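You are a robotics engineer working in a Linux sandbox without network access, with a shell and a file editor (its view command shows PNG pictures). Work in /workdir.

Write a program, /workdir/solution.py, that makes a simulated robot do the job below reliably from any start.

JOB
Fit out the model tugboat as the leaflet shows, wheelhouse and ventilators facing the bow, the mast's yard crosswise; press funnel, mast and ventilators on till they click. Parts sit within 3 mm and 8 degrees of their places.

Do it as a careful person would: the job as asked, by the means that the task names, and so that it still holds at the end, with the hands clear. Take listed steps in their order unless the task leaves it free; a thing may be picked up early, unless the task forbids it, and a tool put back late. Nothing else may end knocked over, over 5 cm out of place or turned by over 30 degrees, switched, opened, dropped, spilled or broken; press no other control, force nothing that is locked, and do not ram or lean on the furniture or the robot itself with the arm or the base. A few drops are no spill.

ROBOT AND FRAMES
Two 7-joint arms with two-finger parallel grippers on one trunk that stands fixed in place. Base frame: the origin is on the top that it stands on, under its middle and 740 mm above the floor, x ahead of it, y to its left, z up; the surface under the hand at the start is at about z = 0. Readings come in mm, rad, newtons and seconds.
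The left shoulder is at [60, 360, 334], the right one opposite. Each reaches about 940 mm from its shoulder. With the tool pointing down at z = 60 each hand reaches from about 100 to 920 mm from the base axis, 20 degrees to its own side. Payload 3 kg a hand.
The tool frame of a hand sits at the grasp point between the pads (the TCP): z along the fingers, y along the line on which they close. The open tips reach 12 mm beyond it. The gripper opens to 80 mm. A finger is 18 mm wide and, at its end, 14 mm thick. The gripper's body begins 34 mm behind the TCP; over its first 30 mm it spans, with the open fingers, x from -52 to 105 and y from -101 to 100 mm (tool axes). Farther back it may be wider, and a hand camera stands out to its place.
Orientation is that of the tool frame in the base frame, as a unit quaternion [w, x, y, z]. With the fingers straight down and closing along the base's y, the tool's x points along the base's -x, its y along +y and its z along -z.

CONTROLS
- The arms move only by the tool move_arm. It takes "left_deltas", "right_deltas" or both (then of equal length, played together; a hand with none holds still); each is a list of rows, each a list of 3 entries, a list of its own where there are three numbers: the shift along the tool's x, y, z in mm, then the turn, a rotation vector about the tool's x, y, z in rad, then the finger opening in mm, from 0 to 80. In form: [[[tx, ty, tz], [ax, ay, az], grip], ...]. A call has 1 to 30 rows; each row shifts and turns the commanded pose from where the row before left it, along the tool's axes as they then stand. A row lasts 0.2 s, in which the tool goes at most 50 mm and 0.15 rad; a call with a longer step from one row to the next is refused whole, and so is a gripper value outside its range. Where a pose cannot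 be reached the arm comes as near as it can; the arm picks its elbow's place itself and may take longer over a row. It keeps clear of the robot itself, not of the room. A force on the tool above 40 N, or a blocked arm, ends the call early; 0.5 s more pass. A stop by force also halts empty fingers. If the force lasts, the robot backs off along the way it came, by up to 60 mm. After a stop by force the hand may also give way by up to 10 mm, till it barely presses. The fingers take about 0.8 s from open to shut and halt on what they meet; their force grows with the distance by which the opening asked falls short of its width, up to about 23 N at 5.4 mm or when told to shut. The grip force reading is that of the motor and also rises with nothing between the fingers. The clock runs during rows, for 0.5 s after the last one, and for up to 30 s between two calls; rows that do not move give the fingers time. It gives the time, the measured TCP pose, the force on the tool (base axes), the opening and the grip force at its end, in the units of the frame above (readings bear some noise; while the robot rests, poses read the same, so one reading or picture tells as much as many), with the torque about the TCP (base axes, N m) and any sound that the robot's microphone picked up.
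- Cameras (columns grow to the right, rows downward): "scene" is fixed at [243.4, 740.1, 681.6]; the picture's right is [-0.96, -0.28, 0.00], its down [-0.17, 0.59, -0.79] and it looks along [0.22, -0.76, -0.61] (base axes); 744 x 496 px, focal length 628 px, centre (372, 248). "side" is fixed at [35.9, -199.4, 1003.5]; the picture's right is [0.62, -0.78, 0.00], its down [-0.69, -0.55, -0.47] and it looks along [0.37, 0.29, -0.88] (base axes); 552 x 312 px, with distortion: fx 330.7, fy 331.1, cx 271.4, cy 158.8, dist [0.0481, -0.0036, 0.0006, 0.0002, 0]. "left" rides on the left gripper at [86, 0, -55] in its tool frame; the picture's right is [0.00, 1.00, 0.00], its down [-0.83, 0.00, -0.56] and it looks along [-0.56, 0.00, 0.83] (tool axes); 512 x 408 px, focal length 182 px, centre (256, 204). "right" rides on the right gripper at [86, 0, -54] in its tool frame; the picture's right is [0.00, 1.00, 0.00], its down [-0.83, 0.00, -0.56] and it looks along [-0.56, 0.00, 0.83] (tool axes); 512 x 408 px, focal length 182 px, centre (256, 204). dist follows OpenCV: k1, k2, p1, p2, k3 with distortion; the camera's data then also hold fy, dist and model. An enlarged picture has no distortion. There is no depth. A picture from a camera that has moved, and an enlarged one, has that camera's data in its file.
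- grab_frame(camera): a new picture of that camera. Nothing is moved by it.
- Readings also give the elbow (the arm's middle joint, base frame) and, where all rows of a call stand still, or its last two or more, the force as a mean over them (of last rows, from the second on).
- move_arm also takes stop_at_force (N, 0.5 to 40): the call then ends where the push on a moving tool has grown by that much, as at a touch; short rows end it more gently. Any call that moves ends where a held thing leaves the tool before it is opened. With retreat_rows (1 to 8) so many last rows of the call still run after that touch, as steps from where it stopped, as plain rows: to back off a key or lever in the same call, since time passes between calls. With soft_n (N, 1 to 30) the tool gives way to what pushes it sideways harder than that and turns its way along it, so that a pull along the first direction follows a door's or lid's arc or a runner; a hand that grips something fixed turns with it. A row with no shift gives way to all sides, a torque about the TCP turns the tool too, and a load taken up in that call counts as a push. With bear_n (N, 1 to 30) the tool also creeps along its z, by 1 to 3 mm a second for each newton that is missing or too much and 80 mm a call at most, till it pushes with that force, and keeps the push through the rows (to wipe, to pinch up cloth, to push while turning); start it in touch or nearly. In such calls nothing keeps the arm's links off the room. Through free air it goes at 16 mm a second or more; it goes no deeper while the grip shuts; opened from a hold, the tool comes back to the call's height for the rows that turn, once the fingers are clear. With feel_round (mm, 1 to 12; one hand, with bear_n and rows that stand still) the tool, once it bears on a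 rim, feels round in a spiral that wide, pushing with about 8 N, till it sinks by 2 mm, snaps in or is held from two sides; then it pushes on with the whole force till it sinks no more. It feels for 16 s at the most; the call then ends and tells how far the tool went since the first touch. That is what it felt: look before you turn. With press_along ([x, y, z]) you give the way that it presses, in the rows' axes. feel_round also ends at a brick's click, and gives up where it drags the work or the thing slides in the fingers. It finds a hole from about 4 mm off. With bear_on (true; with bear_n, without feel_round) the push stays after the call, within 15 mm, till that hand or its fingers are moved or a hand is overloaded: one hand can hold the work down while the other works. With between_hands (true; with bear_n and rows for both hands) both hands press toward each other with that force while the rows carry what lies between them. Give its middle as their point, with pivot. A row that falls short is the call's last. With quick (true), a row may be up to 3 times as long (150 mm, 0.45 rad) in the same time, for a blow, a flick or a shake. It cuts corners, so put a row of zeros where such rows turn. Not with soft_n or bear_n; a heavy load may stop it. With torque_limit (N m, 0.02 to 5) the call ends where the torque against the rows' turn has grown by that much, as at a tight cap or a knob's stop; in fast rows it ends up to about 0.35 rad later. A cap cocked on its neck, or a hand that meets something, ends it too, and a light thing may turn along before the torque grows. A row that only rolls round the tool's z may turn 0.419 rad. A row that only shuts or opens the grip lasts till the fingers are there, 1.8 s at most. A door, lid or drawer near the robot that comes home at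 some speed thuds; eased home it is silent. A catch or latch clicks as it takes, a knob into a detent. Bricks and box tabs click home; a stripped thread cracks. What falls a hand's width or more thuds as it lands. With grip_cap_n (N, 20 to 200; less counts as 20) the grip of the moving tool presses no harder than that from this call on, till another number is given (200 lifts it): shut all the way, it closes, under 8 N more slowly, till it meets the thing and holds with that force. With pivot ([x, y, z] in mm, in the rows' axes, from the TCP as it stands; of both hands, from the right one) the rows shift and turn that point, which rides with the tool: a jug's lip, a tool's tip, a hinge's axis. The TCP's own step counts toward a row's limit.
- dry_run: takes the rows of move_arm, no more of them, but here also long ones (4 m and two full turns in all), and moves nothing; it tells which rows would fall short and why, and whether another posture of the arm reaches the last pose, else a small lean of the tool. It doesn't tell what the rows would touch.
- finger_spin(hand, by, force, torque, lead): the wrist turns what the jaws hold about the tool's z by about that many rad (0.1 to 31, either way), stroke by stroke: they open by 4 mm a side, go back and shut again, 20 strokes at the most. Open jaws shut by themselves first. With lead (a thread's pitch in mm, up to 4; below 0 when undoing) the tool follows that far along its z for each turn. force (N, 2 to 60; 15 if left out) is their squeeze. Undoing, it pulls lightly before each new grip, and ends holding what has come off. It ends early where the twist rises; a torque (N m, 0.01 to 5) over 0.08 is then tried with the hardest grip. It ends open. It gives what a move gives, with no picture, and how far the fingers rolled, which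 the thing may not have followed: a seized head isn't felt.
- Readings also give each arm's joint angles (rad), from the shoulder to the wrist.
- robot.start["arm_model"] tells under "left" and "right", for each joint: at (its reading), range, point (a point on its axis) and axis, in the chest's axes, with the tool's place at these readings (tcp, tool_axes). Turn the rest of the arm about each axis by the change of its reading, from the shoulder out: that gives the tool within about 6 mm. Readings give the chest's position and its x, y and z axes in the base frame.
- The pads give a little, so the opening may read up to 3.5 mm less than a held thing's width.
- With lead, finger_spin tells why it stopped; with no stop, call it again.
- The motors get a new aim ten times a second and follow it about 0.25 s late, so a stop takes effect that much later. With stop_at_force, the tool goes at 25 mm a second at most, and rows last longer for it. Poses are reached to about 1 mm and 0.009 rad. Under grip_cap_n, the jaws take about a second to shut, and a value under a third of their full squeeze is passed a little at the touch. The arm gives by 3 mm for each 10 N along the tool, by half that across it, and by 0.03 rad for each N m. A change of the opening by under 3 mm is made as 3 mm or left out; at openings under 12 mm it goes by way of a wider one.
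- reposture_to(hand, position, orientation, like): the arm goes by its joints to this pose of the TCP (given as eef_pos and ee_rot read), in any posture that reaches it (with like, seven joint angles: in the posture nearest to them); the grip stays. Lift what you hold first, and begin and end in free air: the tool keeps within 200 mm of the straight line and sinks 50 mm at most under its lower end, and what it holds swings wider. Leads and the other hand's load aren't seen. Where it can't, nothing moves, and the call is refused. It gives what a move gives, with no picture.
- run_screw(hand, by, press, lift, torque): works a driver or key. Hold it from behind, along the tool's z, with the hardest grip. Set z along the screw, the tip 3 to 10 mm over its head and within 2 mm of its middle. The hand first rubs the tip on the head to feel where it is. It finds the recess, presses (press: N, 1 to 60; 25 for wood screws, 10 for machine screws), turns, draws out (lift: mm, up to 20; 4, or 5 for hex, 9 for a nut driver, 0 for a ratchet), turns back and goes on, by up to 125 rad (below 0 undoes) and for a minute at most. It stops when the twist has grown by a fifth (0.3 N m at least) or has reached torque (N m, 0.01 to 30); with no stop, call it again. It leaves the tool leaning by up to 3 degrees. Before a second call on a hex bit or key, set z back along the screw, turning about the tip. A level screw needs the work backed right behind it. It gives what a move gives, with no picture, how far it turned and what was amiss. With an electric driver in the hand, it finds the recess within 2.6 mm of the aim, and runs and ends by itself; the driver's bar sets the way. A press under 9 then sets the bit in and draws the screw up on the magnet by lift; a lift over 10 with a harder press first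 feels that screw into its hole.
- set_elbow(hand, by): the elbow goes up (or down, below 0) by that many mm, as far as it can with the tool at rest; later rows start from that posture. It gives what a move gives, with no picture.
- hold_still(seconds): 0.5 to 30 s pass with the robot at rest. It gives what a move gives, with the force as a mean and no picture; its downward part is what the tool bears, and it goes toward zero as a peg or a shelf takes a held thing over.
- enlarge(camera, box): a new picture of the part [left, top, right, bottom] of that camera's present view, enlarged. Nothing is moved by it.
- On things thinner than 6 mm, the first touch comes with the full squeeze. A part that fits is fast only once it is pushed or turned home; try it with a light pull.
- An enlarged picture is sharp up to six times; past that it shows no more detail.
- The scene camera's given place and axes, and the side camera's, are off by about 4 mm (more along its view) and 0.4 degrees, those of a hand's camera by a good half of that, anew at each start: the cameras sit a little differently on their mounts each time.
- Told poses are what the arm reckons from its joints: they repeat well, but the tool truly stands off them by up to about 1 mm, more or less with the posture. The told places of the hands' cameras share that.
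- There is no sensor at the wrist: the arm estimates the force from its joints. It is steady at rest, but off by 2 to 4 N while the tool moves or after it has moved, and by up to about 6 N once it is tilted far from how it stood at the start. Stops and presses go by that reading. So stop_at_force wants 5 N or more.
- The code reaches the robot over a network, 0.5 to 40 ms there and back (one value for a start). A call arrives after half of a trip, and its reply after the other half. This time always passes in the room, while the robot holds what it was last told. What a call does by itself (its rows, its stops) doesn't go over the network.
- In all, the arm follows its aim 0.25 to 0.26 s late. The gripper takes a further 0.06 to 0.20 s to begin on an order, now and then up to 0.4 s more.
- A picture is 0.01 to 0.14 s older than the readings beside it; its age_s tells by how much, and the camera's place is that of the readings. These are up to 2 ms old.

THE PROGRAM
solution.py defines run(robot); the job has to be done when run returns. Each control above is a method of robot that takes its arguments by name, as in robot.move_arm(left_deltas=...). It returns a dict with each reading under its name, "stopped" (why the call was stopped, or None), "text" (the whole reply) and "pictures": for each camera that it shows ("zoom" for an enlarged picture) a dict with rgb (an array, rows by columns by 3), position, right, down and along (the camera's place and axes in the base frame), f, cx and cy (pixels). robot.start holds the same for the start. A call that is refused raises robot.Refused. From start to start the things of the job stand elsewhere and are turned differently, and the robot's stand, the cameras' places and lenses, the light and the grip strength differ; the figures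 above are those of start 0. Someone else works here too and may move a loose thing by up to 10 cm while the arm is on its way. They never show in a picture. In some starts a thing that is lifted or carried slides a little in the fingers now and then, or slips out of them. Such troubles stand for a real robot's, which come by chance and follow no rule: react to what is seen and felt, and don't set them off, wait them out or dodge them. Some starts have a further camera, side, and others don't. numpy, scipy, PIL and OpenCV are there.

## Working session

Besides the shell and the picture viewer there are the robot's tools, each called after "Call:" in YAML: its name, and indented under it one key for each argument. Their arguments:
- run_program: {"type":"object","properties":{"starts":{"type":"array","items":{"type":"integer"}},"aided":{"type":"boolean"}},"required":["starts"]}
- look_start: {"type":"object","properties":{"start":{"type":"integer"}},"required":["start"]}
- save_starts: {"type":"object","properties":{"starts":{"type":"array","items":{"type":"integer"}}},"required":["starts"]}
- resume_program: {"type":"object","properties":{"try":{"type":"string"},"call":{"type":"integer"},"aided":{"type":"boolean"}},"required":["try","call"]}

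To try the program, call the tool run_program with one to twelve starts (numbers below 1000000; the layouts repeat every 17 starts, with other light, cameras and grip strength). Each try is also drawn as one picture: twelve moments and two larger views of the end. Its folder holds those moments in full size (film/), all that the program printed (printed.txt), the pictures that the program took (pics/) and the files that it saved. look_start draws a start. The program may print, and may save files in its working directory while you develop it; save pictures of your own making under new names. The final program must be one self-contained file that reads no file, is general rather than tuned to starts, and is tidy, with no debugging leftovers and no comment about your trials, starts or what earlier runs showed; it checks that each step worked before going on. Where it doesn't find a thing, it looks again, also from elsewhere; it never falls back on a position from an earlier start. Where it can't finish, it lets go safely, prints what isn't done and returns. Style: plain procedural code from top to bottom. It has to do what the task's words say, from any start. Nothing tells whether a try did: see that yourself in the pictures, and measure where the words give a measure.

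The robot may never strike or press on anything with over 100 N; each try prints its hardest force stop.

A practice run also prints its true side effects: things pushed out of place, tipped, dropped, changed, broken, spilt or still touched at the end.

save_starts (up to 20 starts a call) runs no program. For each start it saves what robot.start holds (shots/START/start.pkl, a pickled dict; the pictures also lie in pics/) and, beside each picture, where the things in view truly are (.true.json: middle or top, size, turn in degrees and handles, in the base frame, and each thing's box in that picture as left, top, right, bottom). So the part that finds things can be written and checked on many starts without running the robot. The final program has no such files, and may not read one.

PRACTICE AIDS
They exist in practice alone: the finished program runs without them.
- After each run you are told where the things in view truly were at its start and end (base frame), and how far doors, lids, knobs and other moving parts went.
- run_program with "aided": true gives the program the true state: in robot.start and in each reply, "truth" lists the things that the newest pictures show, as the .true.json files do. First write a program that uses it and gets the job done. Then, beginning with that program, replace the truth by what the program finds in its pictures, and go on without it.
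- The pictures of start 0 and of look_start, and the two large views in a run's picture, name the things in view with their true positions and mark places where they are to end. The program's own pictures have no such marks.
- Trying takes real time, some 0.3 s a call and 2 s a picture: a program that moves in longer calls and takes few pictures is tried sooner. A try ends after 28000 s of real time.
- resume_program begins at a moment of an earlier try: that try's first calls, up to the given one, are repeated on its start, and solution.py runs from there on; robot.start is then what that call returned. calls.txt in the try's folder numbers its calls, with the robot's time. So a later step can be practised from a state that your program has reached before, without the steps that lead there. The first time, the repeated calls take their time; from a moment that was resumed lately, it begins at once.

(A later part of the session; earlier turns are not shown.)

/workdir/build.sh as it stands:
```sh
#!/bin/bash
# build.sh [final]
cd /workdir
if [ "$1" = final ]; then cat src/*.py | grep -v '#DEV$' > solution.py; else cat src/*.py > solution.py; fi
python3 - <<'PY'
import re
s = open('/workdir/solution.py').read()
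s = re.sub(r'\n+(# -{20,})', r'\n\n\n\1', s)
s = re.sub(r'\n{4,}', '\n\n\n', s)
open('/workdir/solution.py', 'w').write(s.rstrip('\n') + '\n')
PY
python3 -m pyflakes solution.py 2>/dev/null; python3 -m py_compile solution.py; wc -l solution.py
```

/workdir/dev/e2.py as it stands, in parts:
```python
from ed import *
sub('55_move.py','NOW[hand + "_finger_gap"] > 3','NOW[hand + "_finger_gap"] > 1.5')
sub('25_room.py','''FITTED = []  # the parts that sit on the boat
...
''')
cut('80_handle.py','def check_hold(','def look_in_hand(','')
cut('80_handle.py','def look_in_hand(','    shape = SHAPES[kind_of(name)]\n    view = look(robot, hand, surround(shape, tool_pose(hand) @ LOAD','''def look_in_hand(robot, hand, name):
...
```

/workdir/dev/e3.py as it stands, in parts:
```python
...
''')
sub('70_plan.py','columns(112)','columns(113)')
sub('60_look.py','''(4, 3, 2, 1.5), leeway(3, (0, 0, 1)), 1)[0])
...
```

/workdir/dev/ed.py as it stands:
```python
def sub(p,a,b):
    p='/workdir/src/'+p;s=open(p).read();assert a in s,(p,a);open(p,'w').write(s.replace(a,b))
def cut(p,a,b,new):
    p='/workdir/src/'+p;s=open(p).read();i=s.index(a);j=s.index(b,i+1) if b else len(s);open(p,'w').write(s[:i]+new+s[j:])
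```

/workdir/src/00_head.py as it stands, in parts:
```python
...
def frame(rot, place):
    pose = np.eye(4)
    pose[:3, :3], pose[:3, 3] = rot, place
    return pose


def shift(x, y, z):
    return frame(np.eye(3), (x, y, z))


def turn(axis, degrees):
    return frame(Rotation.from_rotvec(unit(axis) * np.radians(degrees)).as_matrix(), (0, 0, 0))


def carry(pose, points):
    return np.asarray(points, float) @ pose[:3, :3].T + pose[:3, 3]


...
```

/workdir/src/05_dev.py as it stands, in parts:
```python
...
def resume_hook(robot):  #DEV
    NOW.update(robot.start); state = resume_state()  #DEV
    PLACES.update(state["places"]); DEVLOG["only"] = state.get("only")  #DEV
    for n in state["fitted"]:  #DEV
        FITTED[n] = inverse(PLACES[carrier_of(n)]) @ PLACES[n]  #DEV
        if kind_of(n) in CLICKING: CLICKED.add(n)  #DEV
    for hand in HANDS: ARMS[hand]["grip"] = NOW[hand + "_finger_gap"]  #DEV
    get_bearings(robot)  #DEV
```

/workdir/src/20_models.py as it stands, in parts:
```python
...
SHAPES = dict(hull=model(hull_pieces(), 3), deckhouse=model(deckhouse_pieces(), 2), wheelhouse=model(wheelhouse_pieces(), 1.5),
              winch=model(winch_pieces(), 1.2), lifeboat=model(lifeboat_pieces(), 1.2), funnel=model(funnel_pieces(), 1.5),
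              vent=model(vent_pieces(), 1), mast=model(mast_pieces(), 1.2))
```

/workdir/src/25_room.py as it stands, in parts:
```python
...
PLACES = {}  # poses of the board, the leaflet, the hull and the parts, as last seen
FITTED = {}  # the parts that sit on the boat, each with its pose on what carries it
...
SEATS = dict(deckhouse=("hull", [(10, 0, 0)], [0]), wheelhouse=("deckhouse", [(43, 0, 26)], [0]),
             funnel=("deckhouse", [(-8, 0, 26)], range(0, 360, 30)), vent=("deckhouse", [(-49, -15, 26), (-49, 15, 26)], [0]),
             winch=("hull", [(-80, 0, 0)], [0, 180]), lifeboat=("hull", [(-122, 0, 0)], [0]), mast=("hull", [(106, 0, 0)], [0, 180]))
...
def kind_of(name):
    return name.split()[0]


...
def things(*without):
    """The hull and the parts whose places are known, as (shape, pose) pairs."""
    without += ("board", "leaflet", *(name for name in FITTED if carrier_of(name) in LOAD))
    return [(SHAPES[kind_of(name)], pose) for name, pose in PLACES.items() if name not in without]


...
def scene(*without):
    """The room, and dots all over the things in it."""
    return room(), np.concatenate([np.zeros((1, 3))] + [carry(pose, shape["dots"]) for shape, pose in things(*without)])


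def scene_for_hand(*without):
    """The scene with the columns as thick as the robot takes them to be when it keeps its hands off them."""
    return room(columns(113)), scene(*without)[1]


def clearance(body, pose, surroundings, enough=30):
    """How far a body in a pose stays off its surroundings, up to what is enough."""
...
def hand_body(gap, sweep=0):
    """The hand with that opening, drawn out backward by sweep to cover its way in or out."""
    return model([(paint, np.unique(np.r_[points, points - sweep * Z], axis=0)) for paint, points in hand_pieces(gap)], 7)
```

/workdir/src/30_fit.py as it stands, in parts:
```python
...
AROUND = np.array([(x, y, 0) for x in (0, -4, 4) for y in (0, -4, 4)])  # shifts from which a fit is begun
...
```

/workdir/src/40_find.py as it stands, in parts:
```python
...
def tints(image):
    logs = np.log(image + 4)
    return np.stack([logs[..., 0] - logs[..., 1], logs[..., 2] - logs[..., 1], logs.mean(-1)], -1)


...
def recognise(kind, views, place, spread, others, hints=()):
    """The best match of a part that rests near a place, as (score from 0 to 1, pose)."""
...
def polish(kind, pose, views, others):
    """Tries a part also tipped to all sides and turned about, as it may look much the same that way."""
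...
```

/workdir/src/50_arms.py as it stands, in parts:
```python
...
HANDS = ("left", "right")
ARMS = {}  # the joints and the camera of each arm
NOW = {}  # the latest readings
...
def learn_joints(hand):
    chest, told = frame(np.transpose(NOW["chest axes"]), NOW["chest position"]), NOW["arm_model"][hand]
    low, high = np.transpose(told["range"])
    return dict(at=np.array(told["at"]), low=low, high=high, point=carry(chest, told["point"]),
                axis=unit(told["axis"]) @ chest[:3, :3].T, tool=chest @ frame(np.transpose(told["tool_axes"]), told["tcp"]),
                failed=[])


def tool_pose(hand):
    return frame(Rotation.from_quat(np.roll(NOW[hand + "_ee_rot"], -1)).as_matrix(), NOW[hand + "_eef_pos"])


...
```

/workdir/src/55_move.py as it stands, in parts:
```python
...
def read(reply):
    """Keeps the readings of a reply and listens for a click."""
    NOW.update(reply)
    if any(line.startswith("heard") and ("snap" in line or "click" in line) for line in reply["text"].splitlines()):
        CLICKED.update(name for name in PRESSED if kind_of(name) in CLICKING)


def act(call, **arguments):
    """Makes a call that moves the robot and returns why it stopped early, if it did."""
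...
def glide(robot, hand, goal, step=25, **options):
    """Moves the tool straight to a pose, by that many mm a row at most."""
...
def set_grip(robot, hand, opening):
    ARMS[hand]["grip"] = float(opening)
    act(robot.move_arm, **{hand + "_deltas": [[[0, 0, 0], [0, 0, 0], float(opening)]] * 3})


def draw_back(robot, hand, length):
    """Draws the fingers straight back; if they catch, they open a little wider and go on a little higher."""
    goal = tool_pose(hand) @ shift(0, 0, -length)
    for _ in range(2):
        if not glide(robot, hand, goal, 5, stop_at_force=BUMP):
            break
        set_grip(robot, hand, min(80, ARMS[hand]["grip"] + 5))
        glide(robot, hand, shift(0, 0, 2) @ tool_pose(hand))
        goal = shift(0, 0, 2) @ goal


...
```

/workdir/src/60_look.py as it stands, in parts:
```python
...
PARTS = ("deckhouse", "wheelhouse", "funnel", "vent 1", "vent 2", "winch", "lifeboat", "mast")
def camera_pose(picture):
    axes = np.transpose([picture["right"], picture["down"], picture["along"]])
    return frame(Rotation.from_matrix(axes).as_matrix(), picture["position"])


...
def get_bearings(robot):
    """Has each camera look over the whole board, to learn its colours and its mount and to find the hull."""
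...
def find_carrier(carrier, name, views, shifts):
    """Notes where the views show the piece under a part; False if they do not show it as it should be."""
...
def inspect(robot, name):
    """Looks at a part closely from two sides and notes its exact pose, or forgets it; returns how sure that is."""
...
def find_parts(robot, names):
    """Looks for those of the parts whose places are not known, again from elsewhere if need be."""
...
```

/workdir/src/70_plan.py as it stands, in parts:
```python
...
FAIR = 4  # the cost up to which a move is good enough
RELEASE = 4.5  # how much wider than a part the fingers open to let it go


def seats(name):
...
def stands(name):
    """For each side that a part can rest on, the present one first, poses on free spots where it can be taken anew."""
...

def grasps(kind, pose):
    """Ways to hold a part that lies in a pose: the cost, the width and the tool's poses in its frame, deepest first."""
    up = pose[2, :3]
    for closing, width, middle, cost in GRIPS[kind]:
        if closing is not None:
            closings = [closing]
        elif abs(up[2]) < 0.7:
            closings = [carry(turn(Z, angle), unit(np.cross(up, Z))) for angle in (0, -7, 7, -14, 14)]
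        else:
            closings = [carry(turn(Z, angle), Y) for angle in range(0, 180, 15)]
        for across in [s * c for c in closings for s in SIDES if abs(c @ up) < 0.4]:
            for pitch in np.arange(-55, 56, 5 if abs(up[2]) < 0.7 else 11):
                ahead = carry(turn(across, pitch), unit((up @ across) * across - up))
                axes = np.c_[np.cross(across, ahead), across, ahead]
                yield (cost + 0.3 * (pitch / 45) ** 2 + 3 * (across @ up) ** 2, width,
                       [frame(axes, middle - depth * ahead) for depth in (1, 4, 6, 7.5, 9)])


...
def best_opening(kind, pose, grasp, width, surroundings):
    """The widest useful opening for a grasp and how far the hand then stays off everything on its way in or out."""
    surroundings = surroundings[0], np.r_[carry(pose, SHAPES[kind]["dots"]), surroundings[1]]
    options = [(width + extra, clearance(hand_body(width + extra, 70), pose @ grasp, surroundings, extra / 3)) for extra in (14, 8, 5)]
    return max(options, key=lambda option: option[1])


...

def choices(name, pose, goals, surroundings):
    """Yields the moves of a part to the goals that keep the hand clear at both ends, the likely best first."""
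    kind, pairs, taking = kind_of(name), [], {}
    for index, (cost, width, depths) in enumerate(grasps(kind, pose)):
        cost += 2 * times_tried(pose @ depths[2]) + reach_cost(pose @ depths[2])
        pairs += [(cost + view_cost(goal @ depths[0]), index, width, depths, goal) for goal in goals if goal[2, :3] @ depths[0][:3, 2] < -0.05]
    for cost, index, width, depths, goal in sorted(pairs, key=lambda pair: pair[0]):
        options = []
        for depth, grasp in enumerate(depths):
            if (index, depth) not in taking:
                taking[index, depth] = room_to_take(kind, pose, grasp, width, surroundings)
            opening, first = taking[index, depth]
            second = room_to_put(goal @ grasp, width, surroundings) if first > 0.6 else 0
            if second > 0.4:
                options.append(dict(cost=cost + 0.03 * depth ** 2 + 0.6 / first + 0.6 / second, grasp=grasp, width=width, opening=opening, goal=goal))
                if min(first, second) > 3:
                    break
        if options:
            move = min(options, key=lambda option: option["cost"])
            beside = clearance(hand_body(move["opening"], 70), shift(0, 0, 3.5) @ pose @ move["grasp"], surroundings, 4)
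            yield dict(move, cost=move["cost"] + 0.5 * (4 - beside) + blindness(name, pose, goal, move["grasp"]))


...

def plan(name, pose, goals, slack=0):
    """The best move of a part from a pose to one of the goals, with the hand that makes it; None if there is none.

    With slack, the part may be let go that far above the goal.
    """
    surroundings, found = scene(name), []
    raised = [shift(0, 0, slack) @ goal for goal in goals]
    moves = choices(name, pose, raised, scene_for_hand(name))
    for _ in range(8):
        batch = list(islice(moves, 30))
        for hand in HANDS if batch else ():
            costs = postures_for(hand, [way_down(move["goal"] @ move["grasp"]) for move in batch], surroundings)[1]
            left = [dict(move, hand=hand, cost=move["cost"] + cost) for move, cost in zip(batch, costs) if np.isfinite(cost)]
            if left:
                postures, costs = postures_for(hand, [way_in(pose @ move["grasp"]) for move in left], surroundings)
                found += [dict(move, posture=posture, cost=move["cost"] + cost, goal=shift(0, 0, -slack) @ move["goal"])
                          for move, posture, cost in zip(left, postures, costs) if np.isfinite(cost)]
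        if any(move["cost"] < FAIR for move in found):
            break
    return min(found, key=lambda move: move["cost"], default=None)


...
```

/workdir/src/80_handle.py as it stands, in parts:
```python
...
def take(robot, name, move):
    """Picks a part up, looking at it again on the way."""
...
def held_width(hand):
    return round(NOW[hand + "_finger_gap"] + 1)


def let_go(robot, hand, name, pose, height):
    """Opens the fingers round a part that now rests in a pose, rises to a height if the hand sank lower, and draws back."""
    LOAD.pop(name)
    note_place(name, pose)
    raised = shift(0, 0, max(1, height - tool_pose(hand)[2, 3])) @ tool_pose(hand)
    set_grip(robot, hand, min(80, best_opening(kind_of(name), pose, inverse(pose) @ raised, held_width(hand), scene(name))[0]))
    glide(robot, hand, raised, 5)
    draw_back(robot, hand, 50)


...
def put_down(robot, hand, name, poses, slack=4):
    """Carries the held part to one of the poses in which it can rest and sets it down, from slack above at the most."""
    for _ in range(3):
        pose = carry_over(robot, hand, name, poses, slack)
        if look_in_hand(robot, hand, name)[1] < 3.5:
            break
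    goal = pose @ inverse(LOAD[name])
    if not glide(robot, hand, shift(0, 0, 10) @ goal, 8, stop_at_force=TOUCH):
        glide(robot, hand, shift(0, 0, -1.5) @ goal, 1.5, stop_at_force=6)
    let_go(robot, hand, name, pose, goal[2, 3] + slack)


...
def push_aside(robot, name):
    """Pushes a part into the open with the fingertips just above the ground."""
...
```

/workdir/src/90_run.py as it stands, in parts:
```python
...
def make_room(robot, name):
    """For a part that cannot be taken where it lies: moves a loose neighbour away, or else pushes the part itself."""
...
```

```bash
cd /workdir && sed -n 370,420p runs/025_start105/log.txt | cut -c1-200; echo; sed -n 347,400p runs/021_start7/log.txt | cut -c1-200 | grep -v " rep "
```

```text
1797 move vent 2 {'cost': '4.04', 'grasp': '[3.0 -8.0 13.2|-64.1 -92.5 -46.9]', 'width': '13', 'opening': '27', 'goal': '[409.1 -110.0 76.0|-0.3 -0.4 -0.5]', 'hand': 'right', 'final': 'False'}
1819 ~ mov r t608.5 [216.7 177.6 125.2|-0.0 -160.1 -0.3] F [ 1.4 -1.8  1.1] g 26.90   
1822 ~ rep r t610.2 [252.4 131.2 129.3|65.4 -166.3 4.8] F [0.8 1.3 0.8] g 26.90   
1824 ~ rep r t611.9 [173.9 126.6 113.7|-122.2 116.3 16.0] F [-1.9 -1.2  1.6] g 26.90   
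1827 ~ mov r t613.6 [174.8 126.5 83.3|-121.6 117.1 15.8] F [ 0.5 -0.7  1.8] g 26.90 {'stop_at_force': 15}  
1828 before taking 0.66 0.68 [0.2 0.1 1.2|0.2 -0.5 0.0]
1831 ~ mov r t616.3 [175.1 136.0 44.1|-122.7 116.4 16.4] F [-1.  -1.6  2.5] g 26.90 {'stop_at_force': 8}  
1832 near vent 2 0.75 [-0.2 0.5 -0.3|-0.0 0.1 -2.0]
1833 ~ mov r t617.1 [175.5 136.0 42.1|-122.7 117.7 18.4] F [ 0.3 -2.1  1.4] g 26.90 {'stop_at_force': 10}  
1833 ~ mov r t617.8 [175.5 136.7 42.1|-122.8 117.7 18.4] F [ 0.4 -1.2  2.9] g 26.90 {'stop_at_force': 10}  
1833 home_in [-0.1 0.0 0.0|-0.0 -0.1 0.1]
1835 ~ mov r t618.9 [175.6 136.7 42.2|-122.9 117.6 18.5] F [ 0.4 -1.2  2.9] g 26.90   
1838 ~ mov r t622.4 [173.5 143.9 15.0|-123.6 117.4 18.0] F [-0.9 -2.2  2.9] g 26.90 {'stop_at_force': 8}  
1838 grasp off [-0.1 0.7 0.1|-0.2 0.3 -0.4]
1841 ~ mov r t623.9 [173.4 143.9 15.0|-123.1 117.9 18.0] F [ 1.5 -1.   2.5] g 11.50   
1846 ~ mov r t626.0 [173.8 143.4 74.5|-123.1 117.9 18.0] F [ 0.7 -1.2  0.5] g 11.50   
1847 in hand vent 2 0.84 1.23 [0.1 0.2 0.8|-0.9 -0.6 0.3] [-9.2 0.1 11.9|63.7 91.1 47.4]
1858 ~ mov r t629.5 [173.5 143.8 119.9|-123.1 117.9 18.0] F [ 0.5 -2.3  1.5] g 11.50   
1862 ~ rep r t631.3 [298.0 109.5 204.2|106.5 -143.1 -1.8] F [-2.2  1.6  1.4] g 11.50   
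1865 ~ rep r t633.0 [259.2 116.7 377.1|95.8 -133.2 -35.8] F [-0.6  0.6  0.7] g 11.50   
1870 ~ rep r t635.6 [412.3 -118.5 168.4|-64.4 -91.4 -48.0] F [-0.7 -0.6  2.7] g 11.50   
1874 ~ mov r t637.3 [411.6 -117.8 138.0|-64.3 -91.2 -47.6] F [ 0.3 -2.7  1.4] g 11.50 {'stop_at_force': 15}  
1875 in hand vent 2 0.83 0.23 [0.0 0.0 0.2|-0.1 -0.0 0.1] [-9.0 0.2 11.8|63.7 91.0 47.6]
1880 ~ mov r t639.6 [411.0 -118.2 98.5|-64.1 -91.7 -47.8] F [ 1.2 -1.6  3.4] g 11.50 {'stop_at_force': 8}  
1886 ! mov r t641.9 [411.8 -119.0 90.2|-64.0 -91.1 -47.7] F [ 1.6 -2.5  2.4] g 11.50 {'stop_at_force': 6} row 9 (right hand): the force on the tool changed by as much as was asked; the commanded pose 
1889 ~ mov r t643.5 [412.2 -118.9 90.4|-64.4 -90.9 -48.0] F [ 0.2 -1.8  3.2] g 25.50   
1891 ~ mov r t644.2 [412.0 -118.9 91.7|-64.0 -91.1 -47.7] F [ 1.4 -2.8  2.5] g 25.50   
1895 ~ mov r t646.9 [428.4 -164.3 105.6|-64.0 -91.1 -47.9] F [ 0.3 -2.4  1.1] g 25.50 {'stop_at_force': 15}  
1898 ~ mov r t648.8 [427.9 -163.6 165.4|-64.1 -91.1 -47.7] F [ 0.  -3.   0.3] g 25.50   
1899 ~ rep r t650.8 [452.3 -149.9 212.8|0.2 -159.9 -0.2] F [-0.6 -0.1  1. ] g 25.50   
1900 ~ mov r t651.5 [452.1 -150.5 212.2|-0.0 -160.2 0.3] F [ 0.3 -0.7  1.1] g 25.50 {'stop_at_force': 15}  
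1902 ~ mov r t652.9 [453.0 -69.2 212.8|-0.0 -160.1 -0.2] F [-0.1 -0.1  1.5] g 25.50   
1905 inspect vent 2 0.76 [415.9 -110.4 75.6|0.4 0.3 -7.0]
1913 move vent 2 {'cost': '2.83', 'grasp': '[-0.0 0.0 14.5|155.7 -89.9 0.7]', 'width': '13', 'opening': '27', 'goal': '[394.7 -47.5 101.6|-0.5 -0.0 89.7]', 'hand': 'left', 'final': 'True'}
1927 ~ mov l t664.3 [305.0 410.7 530.0|0.7 -180.0 -0.0] F [-1.6  0.7 -2.7] g 26.60   
1929 ~ rep r t665.9 [449.3 -211.0 309.1|0.8 -166.9 -4.9] F [ 0.2 -1.4  1.6] g 25.50   
1932 ~ rep r t667.4 [389.9 -330.4 365.4|1.0 -174.1 -4.9] F [ 1.3 -2.1  1.2] g 25.50   
1934 ~ rep r t668.9 [304.4 -410.0 380.5|0.2 180.0 0.0] F [-0.3 -0.8  0.8] g 25.50   
1935 ~ mov r t669.6 [305.7 -409.9 379.5|0.2 180.0 0.0] F [ 1.2 -2.1  1.7] g 25.50 {'stop_at_force': 15}  
1937 ~ mov r t670.9 [304.9 -409.8 530.3|0.2 179.9 0.0] F [ 0.8 -1.5  0.6] g 25.50   
1939 ~ mov l t672.2 [304.7 410.8 380.6|0.7 -180.0 -0.0] F [-1.4  0.5 -1.7] g 26.60   
1942 ~ rep l t674.4 [426.6 305.0 370.7|-114.7 -135.0 -6.0] F [-0.7  1.3 -1.6] g 26.60   
1945 ~ rep l t676.5 [485.5 109.9 299.2|-174.0 -23.9 -4.0] F [ 0.4  0.4 -1.9] g 26.60   
1948 ~ rep l t678.6 [415.5 -110.7 175.3|-149.9 99.5 -0.2] F [-0.3  1.1 -1.6] g 26.60   
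1950 ~ mov l t679.7 [416.5 -110.3 160.3|149.9 -99.5 -0.5] F [-1.   1.  -0.7] g 26.60 {'stop_at_force': 15}  
1952 before taking 0.81 0.56 [1.1 -0.5 0.0|-0.0 0.0 1.2]
1955 ~ mov l t682.6 [416.7 -111.4 119.5|151.0 -97.3 0.4] F [-0.9  0.3 -1.4] g 26.60 {'stop_at_force': 8}  
1957 near vent 2 0.79 [-0.1 -0.2 0.1|-0.1 -0.0 0.4]
1958 ~ mov l t683.4 [416.9 -111.6 117.9|-151.1 97.4 -0.0] F [-1.   0.4 -1.7] g 26.60 {'stop_at_force': 10}  
1959 ~ mov l t684.1 [416.5 -110.6 118.4|151.3 -96.9 -0.2] F [-0.4  0.5 -1.5] g 26.60 {'stop_at_force': 10}  
1960 ~ mov l t684.8 [416.5 -110.8 118.8|151.3 -96.9 -0.2] F [-0.8  1.6 -0.6] g 26.60 {'stop_at_force': 10}  

 615 inspect vent 2 0.75 [256.5 79.7 15.4|43.3 -113.2 126.8]
 635 move vent 2 {'cost': '2.77', 'grasp': '[3.4 -7.6 14.0|-63.7 -98.3 -42.4]', 'width': '13', 'opening': '27', 'goal': '[409.5 -210.6 76.3|-0.4 0.2 0.1]', 'hand': 'right', 'final': 'False'}
 647 ~ mov r t469.4 [306.1 -409.7 530.4|0.4 180.0 0.2] F [-0.7 -0.1  0.9] g 27.10   
 652 ~ mov l t474.5 [305.2 410.2 380.0|-0.2 -179.9 -0.0] F [ 1.5 -0.1  0.3] g 79.90 {'stop_at_force': 15}  
 652 ~ mov l t475.9 [303.3 409.2 530.1|-0.5 179.8 0.2] F [-0.4  0.  -1.9] g 79.90   
 654 ~ mov r t477.2 [305.2 -410.5 380.0|-0.4 -179.9 -0.2] F [1.  0.3 1.7] g 27.10   
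 659 ~ mov r t483.6 [268.5 44.3 90.5|-134.5 98.3 23.9] F [0.6 1.1 1.8] g 27.10 {'stop_at_force': 15}  
 659 before taking 0.85 0.67 [-0.8 -0.2 1.8|-0.0 0.1 -0.0]
 662 ~ mov r t486.3 [265.0 55.1 52.6|-134.5 98.3 23.9] F [1.4 1.1 0.8] g 27.10 {'stop_at_force': 8}  
 662 near vent 2 0.87 [-0.2 0.4 -0.5|-0.3 0.1 0.7]
 663 ~ mov r t487.1 [263.8 56.5 49.9|-134.0 97.4 23.1] F [1.5 0.3 1. ] g 27.10   
 663 ~ mov r t487.8 [264.9 56.8 49.9|-133.6 98.5 23.6] F [0.9 0.4 1.6] g 27.10   
 664 ~ mov r t488.5 [263.8 55.5 49.8|-134.1 97.5 23.1] F [1.2 0.4 0.7] g 27.10   
 664 home_in [0.6 0.7 0.1|0.1 0.0 -0.3]
 666 ~ mov r t491.8 [261.9 65.3 24.0|-134.1 97.7 23.1] F [1.8 0.4 2.8] g 27.10 {'stop_at_force': 8}  
 666 grasp off [0.3 -0.1 -0.3|0.1 0.1 -0.2]
 669 ~ mov r t493.2 [262.0 65.3 24.2|-134.0 97.6 23.2] F [1.4 0.  1.6] g 13.20   
 671 ~ mov r t495.3 [261.6 65.0 83.5|-134.0 97.6 23.1] F [ 0.3  0.  -0.8] g 12.50   
 672 in hand vent 2 0.92 [-0.3 -0.3 -0.2|-1.8 -1.1 5.3] 0.92 [-9.3 0.8 13.6|69.7 95.0 40.3] [-9.4 0.7 13.7|69.6 95.1 40.3]
 674 ~ mov r t496.5 [261.6 64.6 113.3|-134.1 97.7 23.1] F [ 0.4 -0.7  0. ] g 12.50   
 686 ~ mov r t504.4 [412.9 -218.1 140.5|-69.8 -95.0 -39.8] F [1.4 0.8 1.6] g 11.90 {'stop_at_force': 15}  
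 687 in hand vent 2 0.62 [0.2 -0.4 -0.8|-5.2 -2.9 0.9] 0.87 [-10.0 -0.8 10.7|60.9 81.7 57.8] [-8.9 -0.1 15.0|75.4 95.9 43.0]
 691 ~ mov r t506.7 [412.0 -219.5 97.5|-61.5 -81.7 -57.3] F [ 2.5 -1.7  6.8] g 11.90 {'stop_at_force': 8}  
 693 ! mov r t507.7 [412.0 -219.5 97.5|-61.5 -81.7 -57.1] F [2.3 0.8 4.2] g 11.90 {'stop_at_force': 6} row 3 (right hand): the force on the tool changed by as much as was asked; the commanded pose n 
 695 ~ mov r t509.0 [412.0 -219.5 97.5|-61.5 -81.7 -57.1] F [2.1 0.8 3. ] g 27.10   
 699 ~ mov r t511.5 [424.0 -268.1 103.1|-61.5 -81.7 -57.1] F [1.4 1.3 1.6] g 27.10 {'stop_at_force': 15}  
 701 ~ mov r t513.0 [423.7 -267.8 147.9|-61.6 -81.7 -57.1] F [ 1.3 -0.2  1.9] g 27.10   
 704 ~ mov r t515.7 [453.2 -250.5 212.8|-0.2 -159.9 0.2] F [ 0.  -0.2  1.2] g 27.10 {'stop_at_force': 15}  
 706 ~ mov r t517.1 [452.6 -170.6 212.7|-0.0 -160.3 -0.3] F [ 0.5 -0.9  1.4] g 27.10   
 710 inspect vent 2 0.23 [407.9 -188.5 83.6|-8.3 -17.1 178.8]
 715 ~ mov r t522.3 [397.1 -381.4 309.8|0.6 -159.8 -0.3] F [0.7 0.6 2.6] g 27.10 {'stop_at_force': 15}  
 719 ~ mov r t524.7 [396.8 -201.3 310.0|-0.0 -159.8 0.2] F [ 0.1 -0.6  1.9] g 27.10 {'stop_at_force': 15}  
 725 ~ mov r t528.3 [304.7 -409.8 379.2|-0.2 179.8 0.0] F [ 1.1 -0.1  0.9] g 27.10 {'stop_at_force': 15}  
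 726 ~ mov r t529.6 [305.2 -410.0 530.1|0.7 179.8 -0.2] F [-0.1  1.4  0.3] g 27.10   
 727 ~ mov l t530.9 [303.0 409.4 380.7|-0.7 179.9 0.2] F [-0.1 -0.2  1.6] g 79.90   
 731 ~ mov l t534.5 [396.8 158.5 309.6|-0.0 -160.1 -0.0] F [ 0.2 -0.1  1. ] g 79.90 {'stop_at_force': 15}  
```

```bash
cd /workdir/dev && cat plan_t.py mkres.py; cat ed.py
```

```text
import sys,time
from lib import *
from multiprocessing import Pool
def setup(s):
    NOW.update(pickle.load(open(f'/workdir/shots/{s}/start.pkl','rb')))
    for h in HANDS: ARMS[h]=learn_joints(h)
    bx,by,_,_=survey(s);PLACES.clear()
    PLACES['board']=shift(bx,by,0);PLACES['hull']=shift(bx+55,by,76)@turn(Z,90);n=0
    import leaf;PLACES['leaflet']=leaf.leaf_truth(s)@shift(-96,0,0)
    for s_,k,p,sc,e in pickle.load(open('/workdir/dev/poses.pkl','rb')):
        if s_!=s: continue
        if k=='vent': n+=1;k=f'vent {n}'
        if np.linalg.norm(e[:2])<8: PLACES[k]=p
def room_for(name,done):
    near=cKDTree(carry(PLACES[name],SHAPES[kind_of(name)]['dots']))
    for o in [o for o in PARTS if o in PLACES and o not in (name,*done)]:
        if near.query(carry(PLACES[o],SHAPES[kind_of(o)]['dots']))[0].min()<35:
            m=plan(o,PLACES[o],stands(o)[0],3)
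            if m: PLACES[o]=m['goal'];return ' away:'+o
    W,C=ways_to_push(name);best=(np.inf,)
    for h in HANDS if W else ():
        q,c=postures_for(h,W,scene());i=(c+C).argmin()
        if (c+C)[i]<best[0]: best=((c+C)[i],h,W[i])
    if len(best)<2: return ' STUCK'
    w=best[2];st=(w[0]-w[1])[:3,3];u=unit(st)
    PLACES[name]=list(pushed(kind_of(name),PLACES[name],carry(w[1],(0,0,12))+18*u,st-7*u))[-1];return ' push%.0f'%best[0]
def one(s):
    setup(s);out=[];done=[]
    for name in PARTS:
        t=time.time();txt='';m=None
        if name in PLACES:
          for it in range(6):
            m=next_move(name,it)
            if not m: txt+=room_for(name,done);continue
            T=m['goal']@m['grasp'];T0=PLACES[name]@m['grasp']
            txt+=' %s%.0f%s'%(m['hand'][0],m['cost'],'' if m['final'] else '^' if m['goal'][2,3]>60 else '>')
            PLACES[name]=m['goal']
            if m['final']: break
        if not (m and m['final']): txt+=' FAIL';PLACES[name]=seats(name)[0]
        done.append(name);out.append('%s%s'%(name[:2],txt))
    return f'{s}: '+'; '.join(out)
if __name__=='__main__':
    for r in Pool(2).imap(one,[int(a) for a in sys.argv[1:]] or range(17)): print(r,flush=True)
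# mkres.py RUN T lostname fitted,names [only] : state for resume_program; prints call number
from lib import *
import re
run,t,lost,fitted=sys.argv[1],float(sys.argv[2]),sys.argv[3].split(','),sys.argv[4].split(',')
d='/workdir/runs/'+run;calls=[l.split() for l in open(d+'/calls.txt')]
c=min(calls,key=lambda c:abs(float(c[1])-t));n=sum(x[3]=='enlarge' for x in calls if int(x[0])<=int(c[0]))
P=pickle.load(open(f'{d}/v{n:03d}.pkl','rb'))['places']
for l in lost: P.pop(l,None)
try: S=pickle.load(open('resume.pkl','rb'))
except: S={}
S[float(c[1])]=dict(start=int(run.split('start')[1]),places=P,fitted=[f for f in fitted if f],only=len(sys.argv)>5);pickle.dump(S,open('resume.pkl','wb'));print(c,n,{k:v[:3,3].round().tolist() for k,v in P.items() if k in fitted})
def sub(p,a,b):
    p='/workdir/src/'+p;s=open(p).read();assert a in s,(p,a);open(p,'w').write(s.replace(a,b))
def cut(p,a,b,new):
    p='/workdir/src/'+p;s=open(p).read();i=s.index(a);j=s.index(b,i+1) if b else len(s);open(p,'w').write(s[:i]+new+s[j:])
```

```bash
cd /workdir/dev && cat > e30.py <<'EOF'
from ed import *
sub('55_move.py','''    ARMS[hand]["grip"] = float(opening)
    act(robot.move_arm, **{hand + "_deltas": [[[0, 0, 0], [0, 0, 0], float(opening)]] * 3})''',
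'''    ARMS[hand]["grip"] = float(np.clip(opening, 0, 80))
    act(robot.move_arm, **{hand + "_deltas": [[[0, 0, 0], [0, 0, 0], ARMS[hand]["grip"]]] * 3})''')
sub('55_move.py','min(80, ARMS[hand]["grip"] + 5)','ARMS[hand]["grip"] + 5')
sub('70_plan.py','''    options = [(width + extra, clearance(hand_body(width + extra, 70), pose @ grasp, surroundings, extra / 3)) for extra in (14, 8, 5)]
''','''    openings = [min(80, width + extra) for extra in (14, 8, 5)]
    options = [(opening, clearance(hand_body(opening, 70), pose @ grasp, surroundings, (opening - width) / 3)) for opening in openings]
''')
sub('80_handle.py','min(80, best_opening(kind_of(name), pose, inverse(pose) @ raised, held_width(hand), scene(name))[0])','best_opening(kind_of(name), pose, inverse(pose) @ raised, held_width(hand), scene(name))[0]')
sub('70_plan.py','''RELEASE = 4.5  # how much wider than a part the fingers open to let it go
''','''RELEASE = 4.5  # how much wider than a part the fingers open to let it go
DEEP, SHALLOW = (1, 4, 6, 7.5, 9), (10, 11, 12, 13.2, 14.5)  # how far the grasp point may stay short of a part's middle
''')
sub('70_plan.py','def grasps(kind, pose):','def grasps(kind, pose, shortfalls=DEEP):')
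sub('70_plan.py','[frame(axes, middle - depth * ahead) for depth in (1, 4, 6, 7.5, 9)]','[frame(axes, middle - short * ahead) for short in shortfalls]')
sub('70_plan.py','def choices(name, pose, goals, surroundings):','def choices(name, pose, goals, surroundings, shortfalls):')
sub('70_plan.py','enumerate(grasps(kind, pose)):','enumerate(grasps(kind, pose, shortfalls)):')
sub('70_plan.py','def plan(name, pose, goals, slack=0):','def plan(name, pose, goals, slack=0, shortfalls=DEEP):')
sub('70_plan.py','choices(name, pose, raised, scene_for_hand(name))','choices(name, pose, raised, scene_for_hand(name), shortfalls)')
sub('80_handle.py','''        glide(robot, hand, shift(0, 0, -1.5) @ goal, 1.5, stop_at_force=6)
''','''        glide(robot, hand, shift(0, 0, -3) @ goal, 1.5, stop_at_force=6)
        glide(robot, hand, shift(0, 0, -1.2) @ tool_pose(hand))  # the fingers then sink from under any overhang as they open
''')
EOF
python3 e30.py; sed -n 20,40p ../src/90_run.py; sed -n 86,110p ../src/90_run.py
```

```text
    """Finds the boat and all loose parts anew."""
    loose = [name for name in PARTS if name not in FITTED]
    get_bearings(robot)
    for name in loose:
        PLACES.pop(name, None)
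    find_parts(robot, loose)


def make_room(robot, name):
    """For a part that cannot be taken where it lies: moves a loose neighbour away, or else pushes the part itself."""
    near = cKDTree(carry(PLACES[name], SHAPES[kind_of(name)]["dots"]))
    for other in [other for other in PARTS if other in PLACES and other not in (name, *FITTED)]:
        if near.query(carry(PLACES[other], SHAPES[kind_of(other)]["dots"]))[0].min() < 35 and inspect(robot, other):
            move = plan(other, PLACES[other], stands(other)[0], 3)
            if move:
                take(robot, other, move)
                return put_down(robot, move["hand"], other, [move["goal"]])
    push_aside(robot, name)


def advance(robot, name, attempt):
        FITTED[name] = inverse(PLACES[carrier]) @ PLACES[name]
    return name in FITTED


def run(robot):
    try: main(robot)  #DEV
    except Exception as e:  #DEV
        import traceback; note(traceback.format_exc()); print("CRASH", repr(e)[:80])  #DEV
def main(robot):  #DEV
    NOW.update(robot.start)
    if NOW["time"] > 5: NOW.update(pickle.load(open("/workdir/shots/%d/start.pkl" % resume_state()["start"], "rb")))  #DEV
    for hand in HANDS:
        ARMS[hand] = dict(learn_joints(hand), **learn_camera(hand), grip=80)
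    if robot.start["time"] > 5: resume_hook(robot)  #DEV
    for name in PARTS:
        if name in FITTED: continue  #DEV
        fit_part(robot, name)
        if DEVLOG.get("only"): return  #DEV
    for name in PARTS:  # sees that what only sits on its pegs still does, and tries again with what is left
        if name not in FITTED or kind_of(name) not in CLICKING:
            fit_part(robot, name)
    for hand in HANDS:
        with suppress(Setback, robot.Refused):
            park(robot, hand)
    undone = [f"{name} is not in its place" for name in PARTS
```

```bash
cd /workdir/dev && cat > e31.py <<'EOF'
from ed import *
cut('90_run.py','def make_room','def advance','''def make_room(robot, name, attempt):
    """For a part that cannot be taken where it lies: moves a loose neighbour away, or else picks the part out or pushes it."""
    near = cKDTree(carry(PLACES[name], SHAPES[kind_of(name)]["dots"]))
    neighbours = [other for other in PARTS if other in PLACES and other not in (name, *FITTED)
                  and near.query(carry(PLACES[other], SHAPES[kind_of(other)]["dots"]))[0].min() < 35]
    for other in neighbours + [name] * (attempt % 2):
        if other == name or inspect(robot, other):
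            move = plan(other, PLACES[other], stands(other)[0], 3, SHALLOW if other == name else DEEP)
            if move:
                take(robot, other, move)
                return put_down(robot, move["hand"], other, [move["goal"]])
    push_aside(robot, name)


''')
sub('90_run.py','make_room(robot, name)\n','make_room(robot, name, attempt)\n')
EOF
python3 e31.py; cd ..; ./build.sh; cd dev; cat lib.py | head -30; cat > t122.py <<'EOF'
from lib import *
import json,time
from PIL import Image
NOW.update(pickle.load(open('/workdir/shots/3/start.pkl','rb')))
for h in HANDS: ARMS[h]=learn_joints(h)
PLACES['board']=shift(355,-9,0);PLACES['hull']=shift(410,-9,76)@turn(Z,90);PLACES['leaflet']=shift(615-96,-29,0)
for n,s in (('deckhouse',0),('wheelhouse',0),('funnel',0),('vent 1',0)):
    c,p,_=SEATS[kind_of(n)];FITTED[n]=shift(*p[0]);PLACES[n]=PLACES[c]@FITTED[n]
def v(n):
    d=json.load(open(f'/workdir/runs/026_start122/pics/{n}_zoom.json'));im=np.array(Image.open(f'/workdir/runs/026_start122/pics/{n}_zoom.png').convert('RGB'))
    cam=camera_pose(d);image=cv2.GaussianBlur(im.astype(np.float32),(0,0),1);t=tints(image)
    g=np.median(t[t[...,0]<-0.15],axis=0)
    return dict(to_camera=inverse(cam),eye=cam[:3,3],f=d['f'],centre=np.array([d['cx'],d['cy']])-.5,size=np.array([512,408]),hands=[],image=image,tint=t-g)
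V=[v(413),v(415)]
print(find_carrier('hull','vent 2',V,AROUND),PLACES['hull'][:3,3])
s,p=recognise('vent',V,np.array([407,-149,76.]),16,things());print(s,p)
s,p=polish('vent',p,V,things());print(s,p)
PLACES['vent 2']=p
pickle.dump(dict(PLACES),open('p122.pkl','wb'))
for D in (DEEP,SHALLOW):
    t=time.time();m=plan('vent 2',p,stands('vent 2')[0],3,D);print(m and {k:(fmt(x)) for k,x in m.items()},time.time()-t)
    if m: print(fmt(p@m['grasp']))
EOF
export OMP_NUM_THREADS=1 OPENBLAS_NUM_THREADS=1; cd /tmp && PYTHONPATH=/workdir/dev python3 /workdir/dev/t122.py
```

```text
1984 solution.py
import sys,glob,pickle,os
sys.path.insert(0,'/workdir/dev')
from grid import tile
for f in sorted(glob.glob('/workdir/src/[0-8]*.py')): exec(compile(open(f).read(),f,'exec'))
def mkview(z,hands=(),corr=None):
    cam=frame(np.array([z['right'],z['down'],z['along']]).T,z['position'])
    u,_,vt=np.linalg.svd(cam[:3,:3]);cam[:3,:3]=u@vt
    if corr is not None: cam=cam@corr
    return dict(image=cv2.GaussianBlur(z['rgb'].astype(np.float32),(0,0),1.0),rgb=z['rgb'],to_camera=inverse(cam),eye=cam[:3,3],f=z['f'],centre=np.array([z['cx'],z['cy']])-0.5,hands=list(hands))
def hands_of(p,R,gap): return [(solid(hand_pieces(gap)[:9]),frame(R,p))]
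def draw(view,items,scale=1,others=(),crop=None):
    im=np.clip(255*(view['rgb'][:,:,::-1]/255.*1.15)**0.8,0,255).astype(np.uint8)
    im=cv2.resize(im,None,fx=scale,fy=scale,interpolation=cv2.INTER_CUBIC)
    for shape,pose in items:
        ch=facing_edges(shape,carry(inverse(pose),view['eye']))
        ch=ch[in_sight(shape,pose,view,shape['edge'][ch],list(others))]
        for u,v in project(view,carry(pose,shape['edge'][ch]))[0]:
            cv2.circle(im,(int(((u+.5)*scale-.5)*16),int(((v+.5)*scale-.5)*16)),12,(255,0,255),-1,cv2.LINE_AA,4)
    return im

def quatR(q): return Rotation.from_quat(list(q[1:])+[q[0]]).as_matrix()
survey_real=survey
def survey(s): return pickle.load(open(glob.glob(f'/workdir/runs/00[78]_start{s}/survey.pkl')[0],'rb'))
KIND={'deckhouse':'deckhouse','wheelhouse':'wheelhouse','towing winch':'winch','lifeboat':'lifeboat','funnel':'funnel','cowl ventilator':'vent','mast':'mast'}
def truth(s):
    import json
    T={}
    for f in glob.glob(f'/workdir/shots/{s}/pics/*.true.json'):
        for t in json.load(open(f))['things']: T[t['name'],tuple(t['centre'])]=t
    for t in survey(s)[2]:Traceback (most recent call last):
  File "/workdir/dev/t122.py", line 1, in <module>
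    from lib import *
  File "/workdir/dev/lib.py", line 3, in <module>
    from grid import tile
  File "/workdir/dev/grid.py", line 1, in <module>
    import numpy as np,cv2
ModuleNotFoundError: No module named 'cv2'
```

```bash
export OMP_NUM_THREADS=1 OPENBLAS_NUM_THREADS=1; cd /workdir/dev && python3 t122.py; rm -f log.txt s[0-9][0-9][0-9]_*.jpg
```

```text
Traceback (most recent call last):
  File "/workdir/dev/t122.py", line 15, in <module>
    print(find_carrier('hull','vent 2',V,AROUND),PLACES['hull'][:3,3])
          ~~~~~~~~~~~~^^^^^^^^^^^^^^^^^^^^^^^^^^
  File "/workdir/src/60_look.py", line 181, in find_carrier
    show(name + "_carrier", views[-1:], [(SHAPES[carrier], pose)], things(name, carrier))  #DEV
    ~~~~^^^^^^^^^^^^^^^^^^^^^^^^^^^^^^^^^^^^^^^^^^^^^^^^^^^^^^^^^^^^^^^^^^^^^^^^^^^^^^^^^
  File "/workdir/src/05_dev.py", line 24, in show
    cv2.imwrite("s%03d_%s.jpg" % (views[-1]["n"], tag.replace(" ", "")), np.hstack(ims))  #DEV
                                  ~~~~~~~~~^^^^^
KeyError: 'n'
```

```bash
export OMP_NUM_THREADS=1 OPENBLAS_NUM_THREADS=1; cd /workdir/dev && sed -i 's/return dict(to_camera=inverse(cam)/return dict(n=n,to_camera=inverse(cam)/' t122.py && python3 t122.py; rm -f log.txt s[0-9][0-9][0-9]_*.jpg
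```

```text
True [407.78 -12.28  78.74]
0.720284994214759 [[  -0.48    0.26   -0.84  420.49]
 [  -0.78    0.31    0.55 -159.03]
 [   0.4     0.91    0.05   85.24]
 [   0.      0.      0.      1.  ]]
0.7203130402526652 [[  -0.48    0.26   -0.84  420.49]
 [  -0.78    0.31    0.55 -159.02]
 [   0.4     0.91    0.05   85.24]
 [   0.      0.      0.      1.  ]]
None 11.806157350540161
{'cost': '1.11', 'grasp': '[5.8 13.2 11.3|53.2 -81.6 50.4]', 'width': '13', 'opening': '27', 'goal': '[270.0 -1.9 15.5|69.8 -56.6 -47.8]', 'hand': 'left', 'posture': '[ 0.95  0.42  0.02  1.94 -0.01  0.79  0.4 ]'} 1.9340364933013916
[411.7 -153.3 100.3|51.4 172.5 0.0]
```

Call:
save_starts:
  starts: [122]

```text
shots/122: start.pkl, pics/000_scene.true.json, pics/000_right.true.json, pics/000_left.true.json, pics/000_side.true.json
```

```bash
cd /workdir/dev && python3 - <<'EOF'
from lib import *
P=pickle.load(open('p122.pkl','rb'))
P.pop('vent 2')
pickle.dump({688.1:dict(start=122,places=P,fitted=['deckhouse','wheelhouse','funnel','vent 1'],only=True)},open('resume.pkl','wb'))
print({k:v[:3,3].round() for k,v in P.items()})
EOF
cd ..; ./build.sh
```

```text
{'board': array([355.,  -9.,   0.]), 'hull': array([408., -12.,  79.]), 'leaflet': array([519., -29.,   0.]), 'deckhouse': array([408.,  -2.,  79.]), 'wheelhouse': array([408.,  41., 105.]), 'funnel': array([408., -10., 105.]), 'vent 1': array([423., -51., 105.])}
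1984 solution.py
```

```bash
cd /workdir && echo '    find_parts(robot, [n for n in PARTS if n not in FITTED])  #DEV' > /tmp/x && tail -3 src/05_dev.py && python3 - <<'EOF'
p='/workdir/src/05_dev.py';s=open(p).read()
s=s.replace("    get_bearings(robot)  #DEV\n","    get_bearings(robot)  #DEV\n    find_parts(robot, [n for n in PARTS if n not in FITTED])  #DEV\n")
open(p,'w').write(s)
EOF
./build.sh
```

```text
        if kind_of(n) in CLICKING: CLICKED.add(n)  #DEV
    for hand in HANDS: ARMS[hand]["grip"] = NOW[hand + "_finger_gap"]  #DEV
    get_bearings(robot)  #DEV
1985 solution.py
```

Call:
resume_program:
  try: "026_start122"
  call: 410

```text
start 122: the program ran to its end; ended at 1522 s after 455 calls; force stops 0; side effects: none; picture: runs/028_start122/film.png
truly, at the start (base frame, mm): deckhouse middle [205.0, 221.0, 25.0], turned -108.0 degrees; wheelhouse middle [229.0, -58.0, 34.0], turned -39.0 degrees; towing winch middle [286.0, -212.0, 24.0], turned 138.0 degrees; lifeboat middle [306.0, -39.0, 23.0], turned 47.0 degrees; funnel middle [330.0, 175.0, 23.0], turned -84.0 degrees; cowl ventilator middle [174.0, 138.0, 7.0], turned 2.0 degrees; cowl ventilator middle [285.0, 97.0, 16.0], turned -151.0 degrees; mast middle [233.0, -232.0, 14.0], turned 118.0 degrees; tugboat leaflet middle [615.0, -29.0, 133.0], turned -89.0 degrees; tugboat hull middle [410.0, -9.0, 47.0], turned -90.0 degrees; green project board middle [355.0, -9.0, 9.0], turned -90.0 degrees
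truly, at the end (base frame, mm): deckhouse middle [410.0, 2.0, 93.0], turned -90.0 degrees; wheelhouse middle [410.0, 45.0, 126.0], turned -90.0 degrees; towing winch middle [286.0, -212.0, 24.0], turned 138.0 degrees; lifeboat middle [306.0, -39.0, 23.0], turned 47.0 degrees; funnel middle [410.0, -6.0, 135.0], turned -88.0 degrees; cowl ventilator middle [395.0, -47.0, 120.0], turned -89.0 degrees; cowl ventilator middle [425.0, -47.0, 120.0], turned -90.0 degrees; mast middle [233.0, -232.0, 14.0], turned 118.0 degrees; tugboat hull middle [410.0, -9.0, 47.0], turned -90.0 degrees; green project board middle [355.0, -9.0, 9.0], turned -90.0 degrees; tugboat leaflet middle [615.0, -29.0, 133.0], turned -89.0 degrees
vent 2: no arm gets there
vent 2: it is not between the fingers as it should be
vent 2: no arm gets there
```

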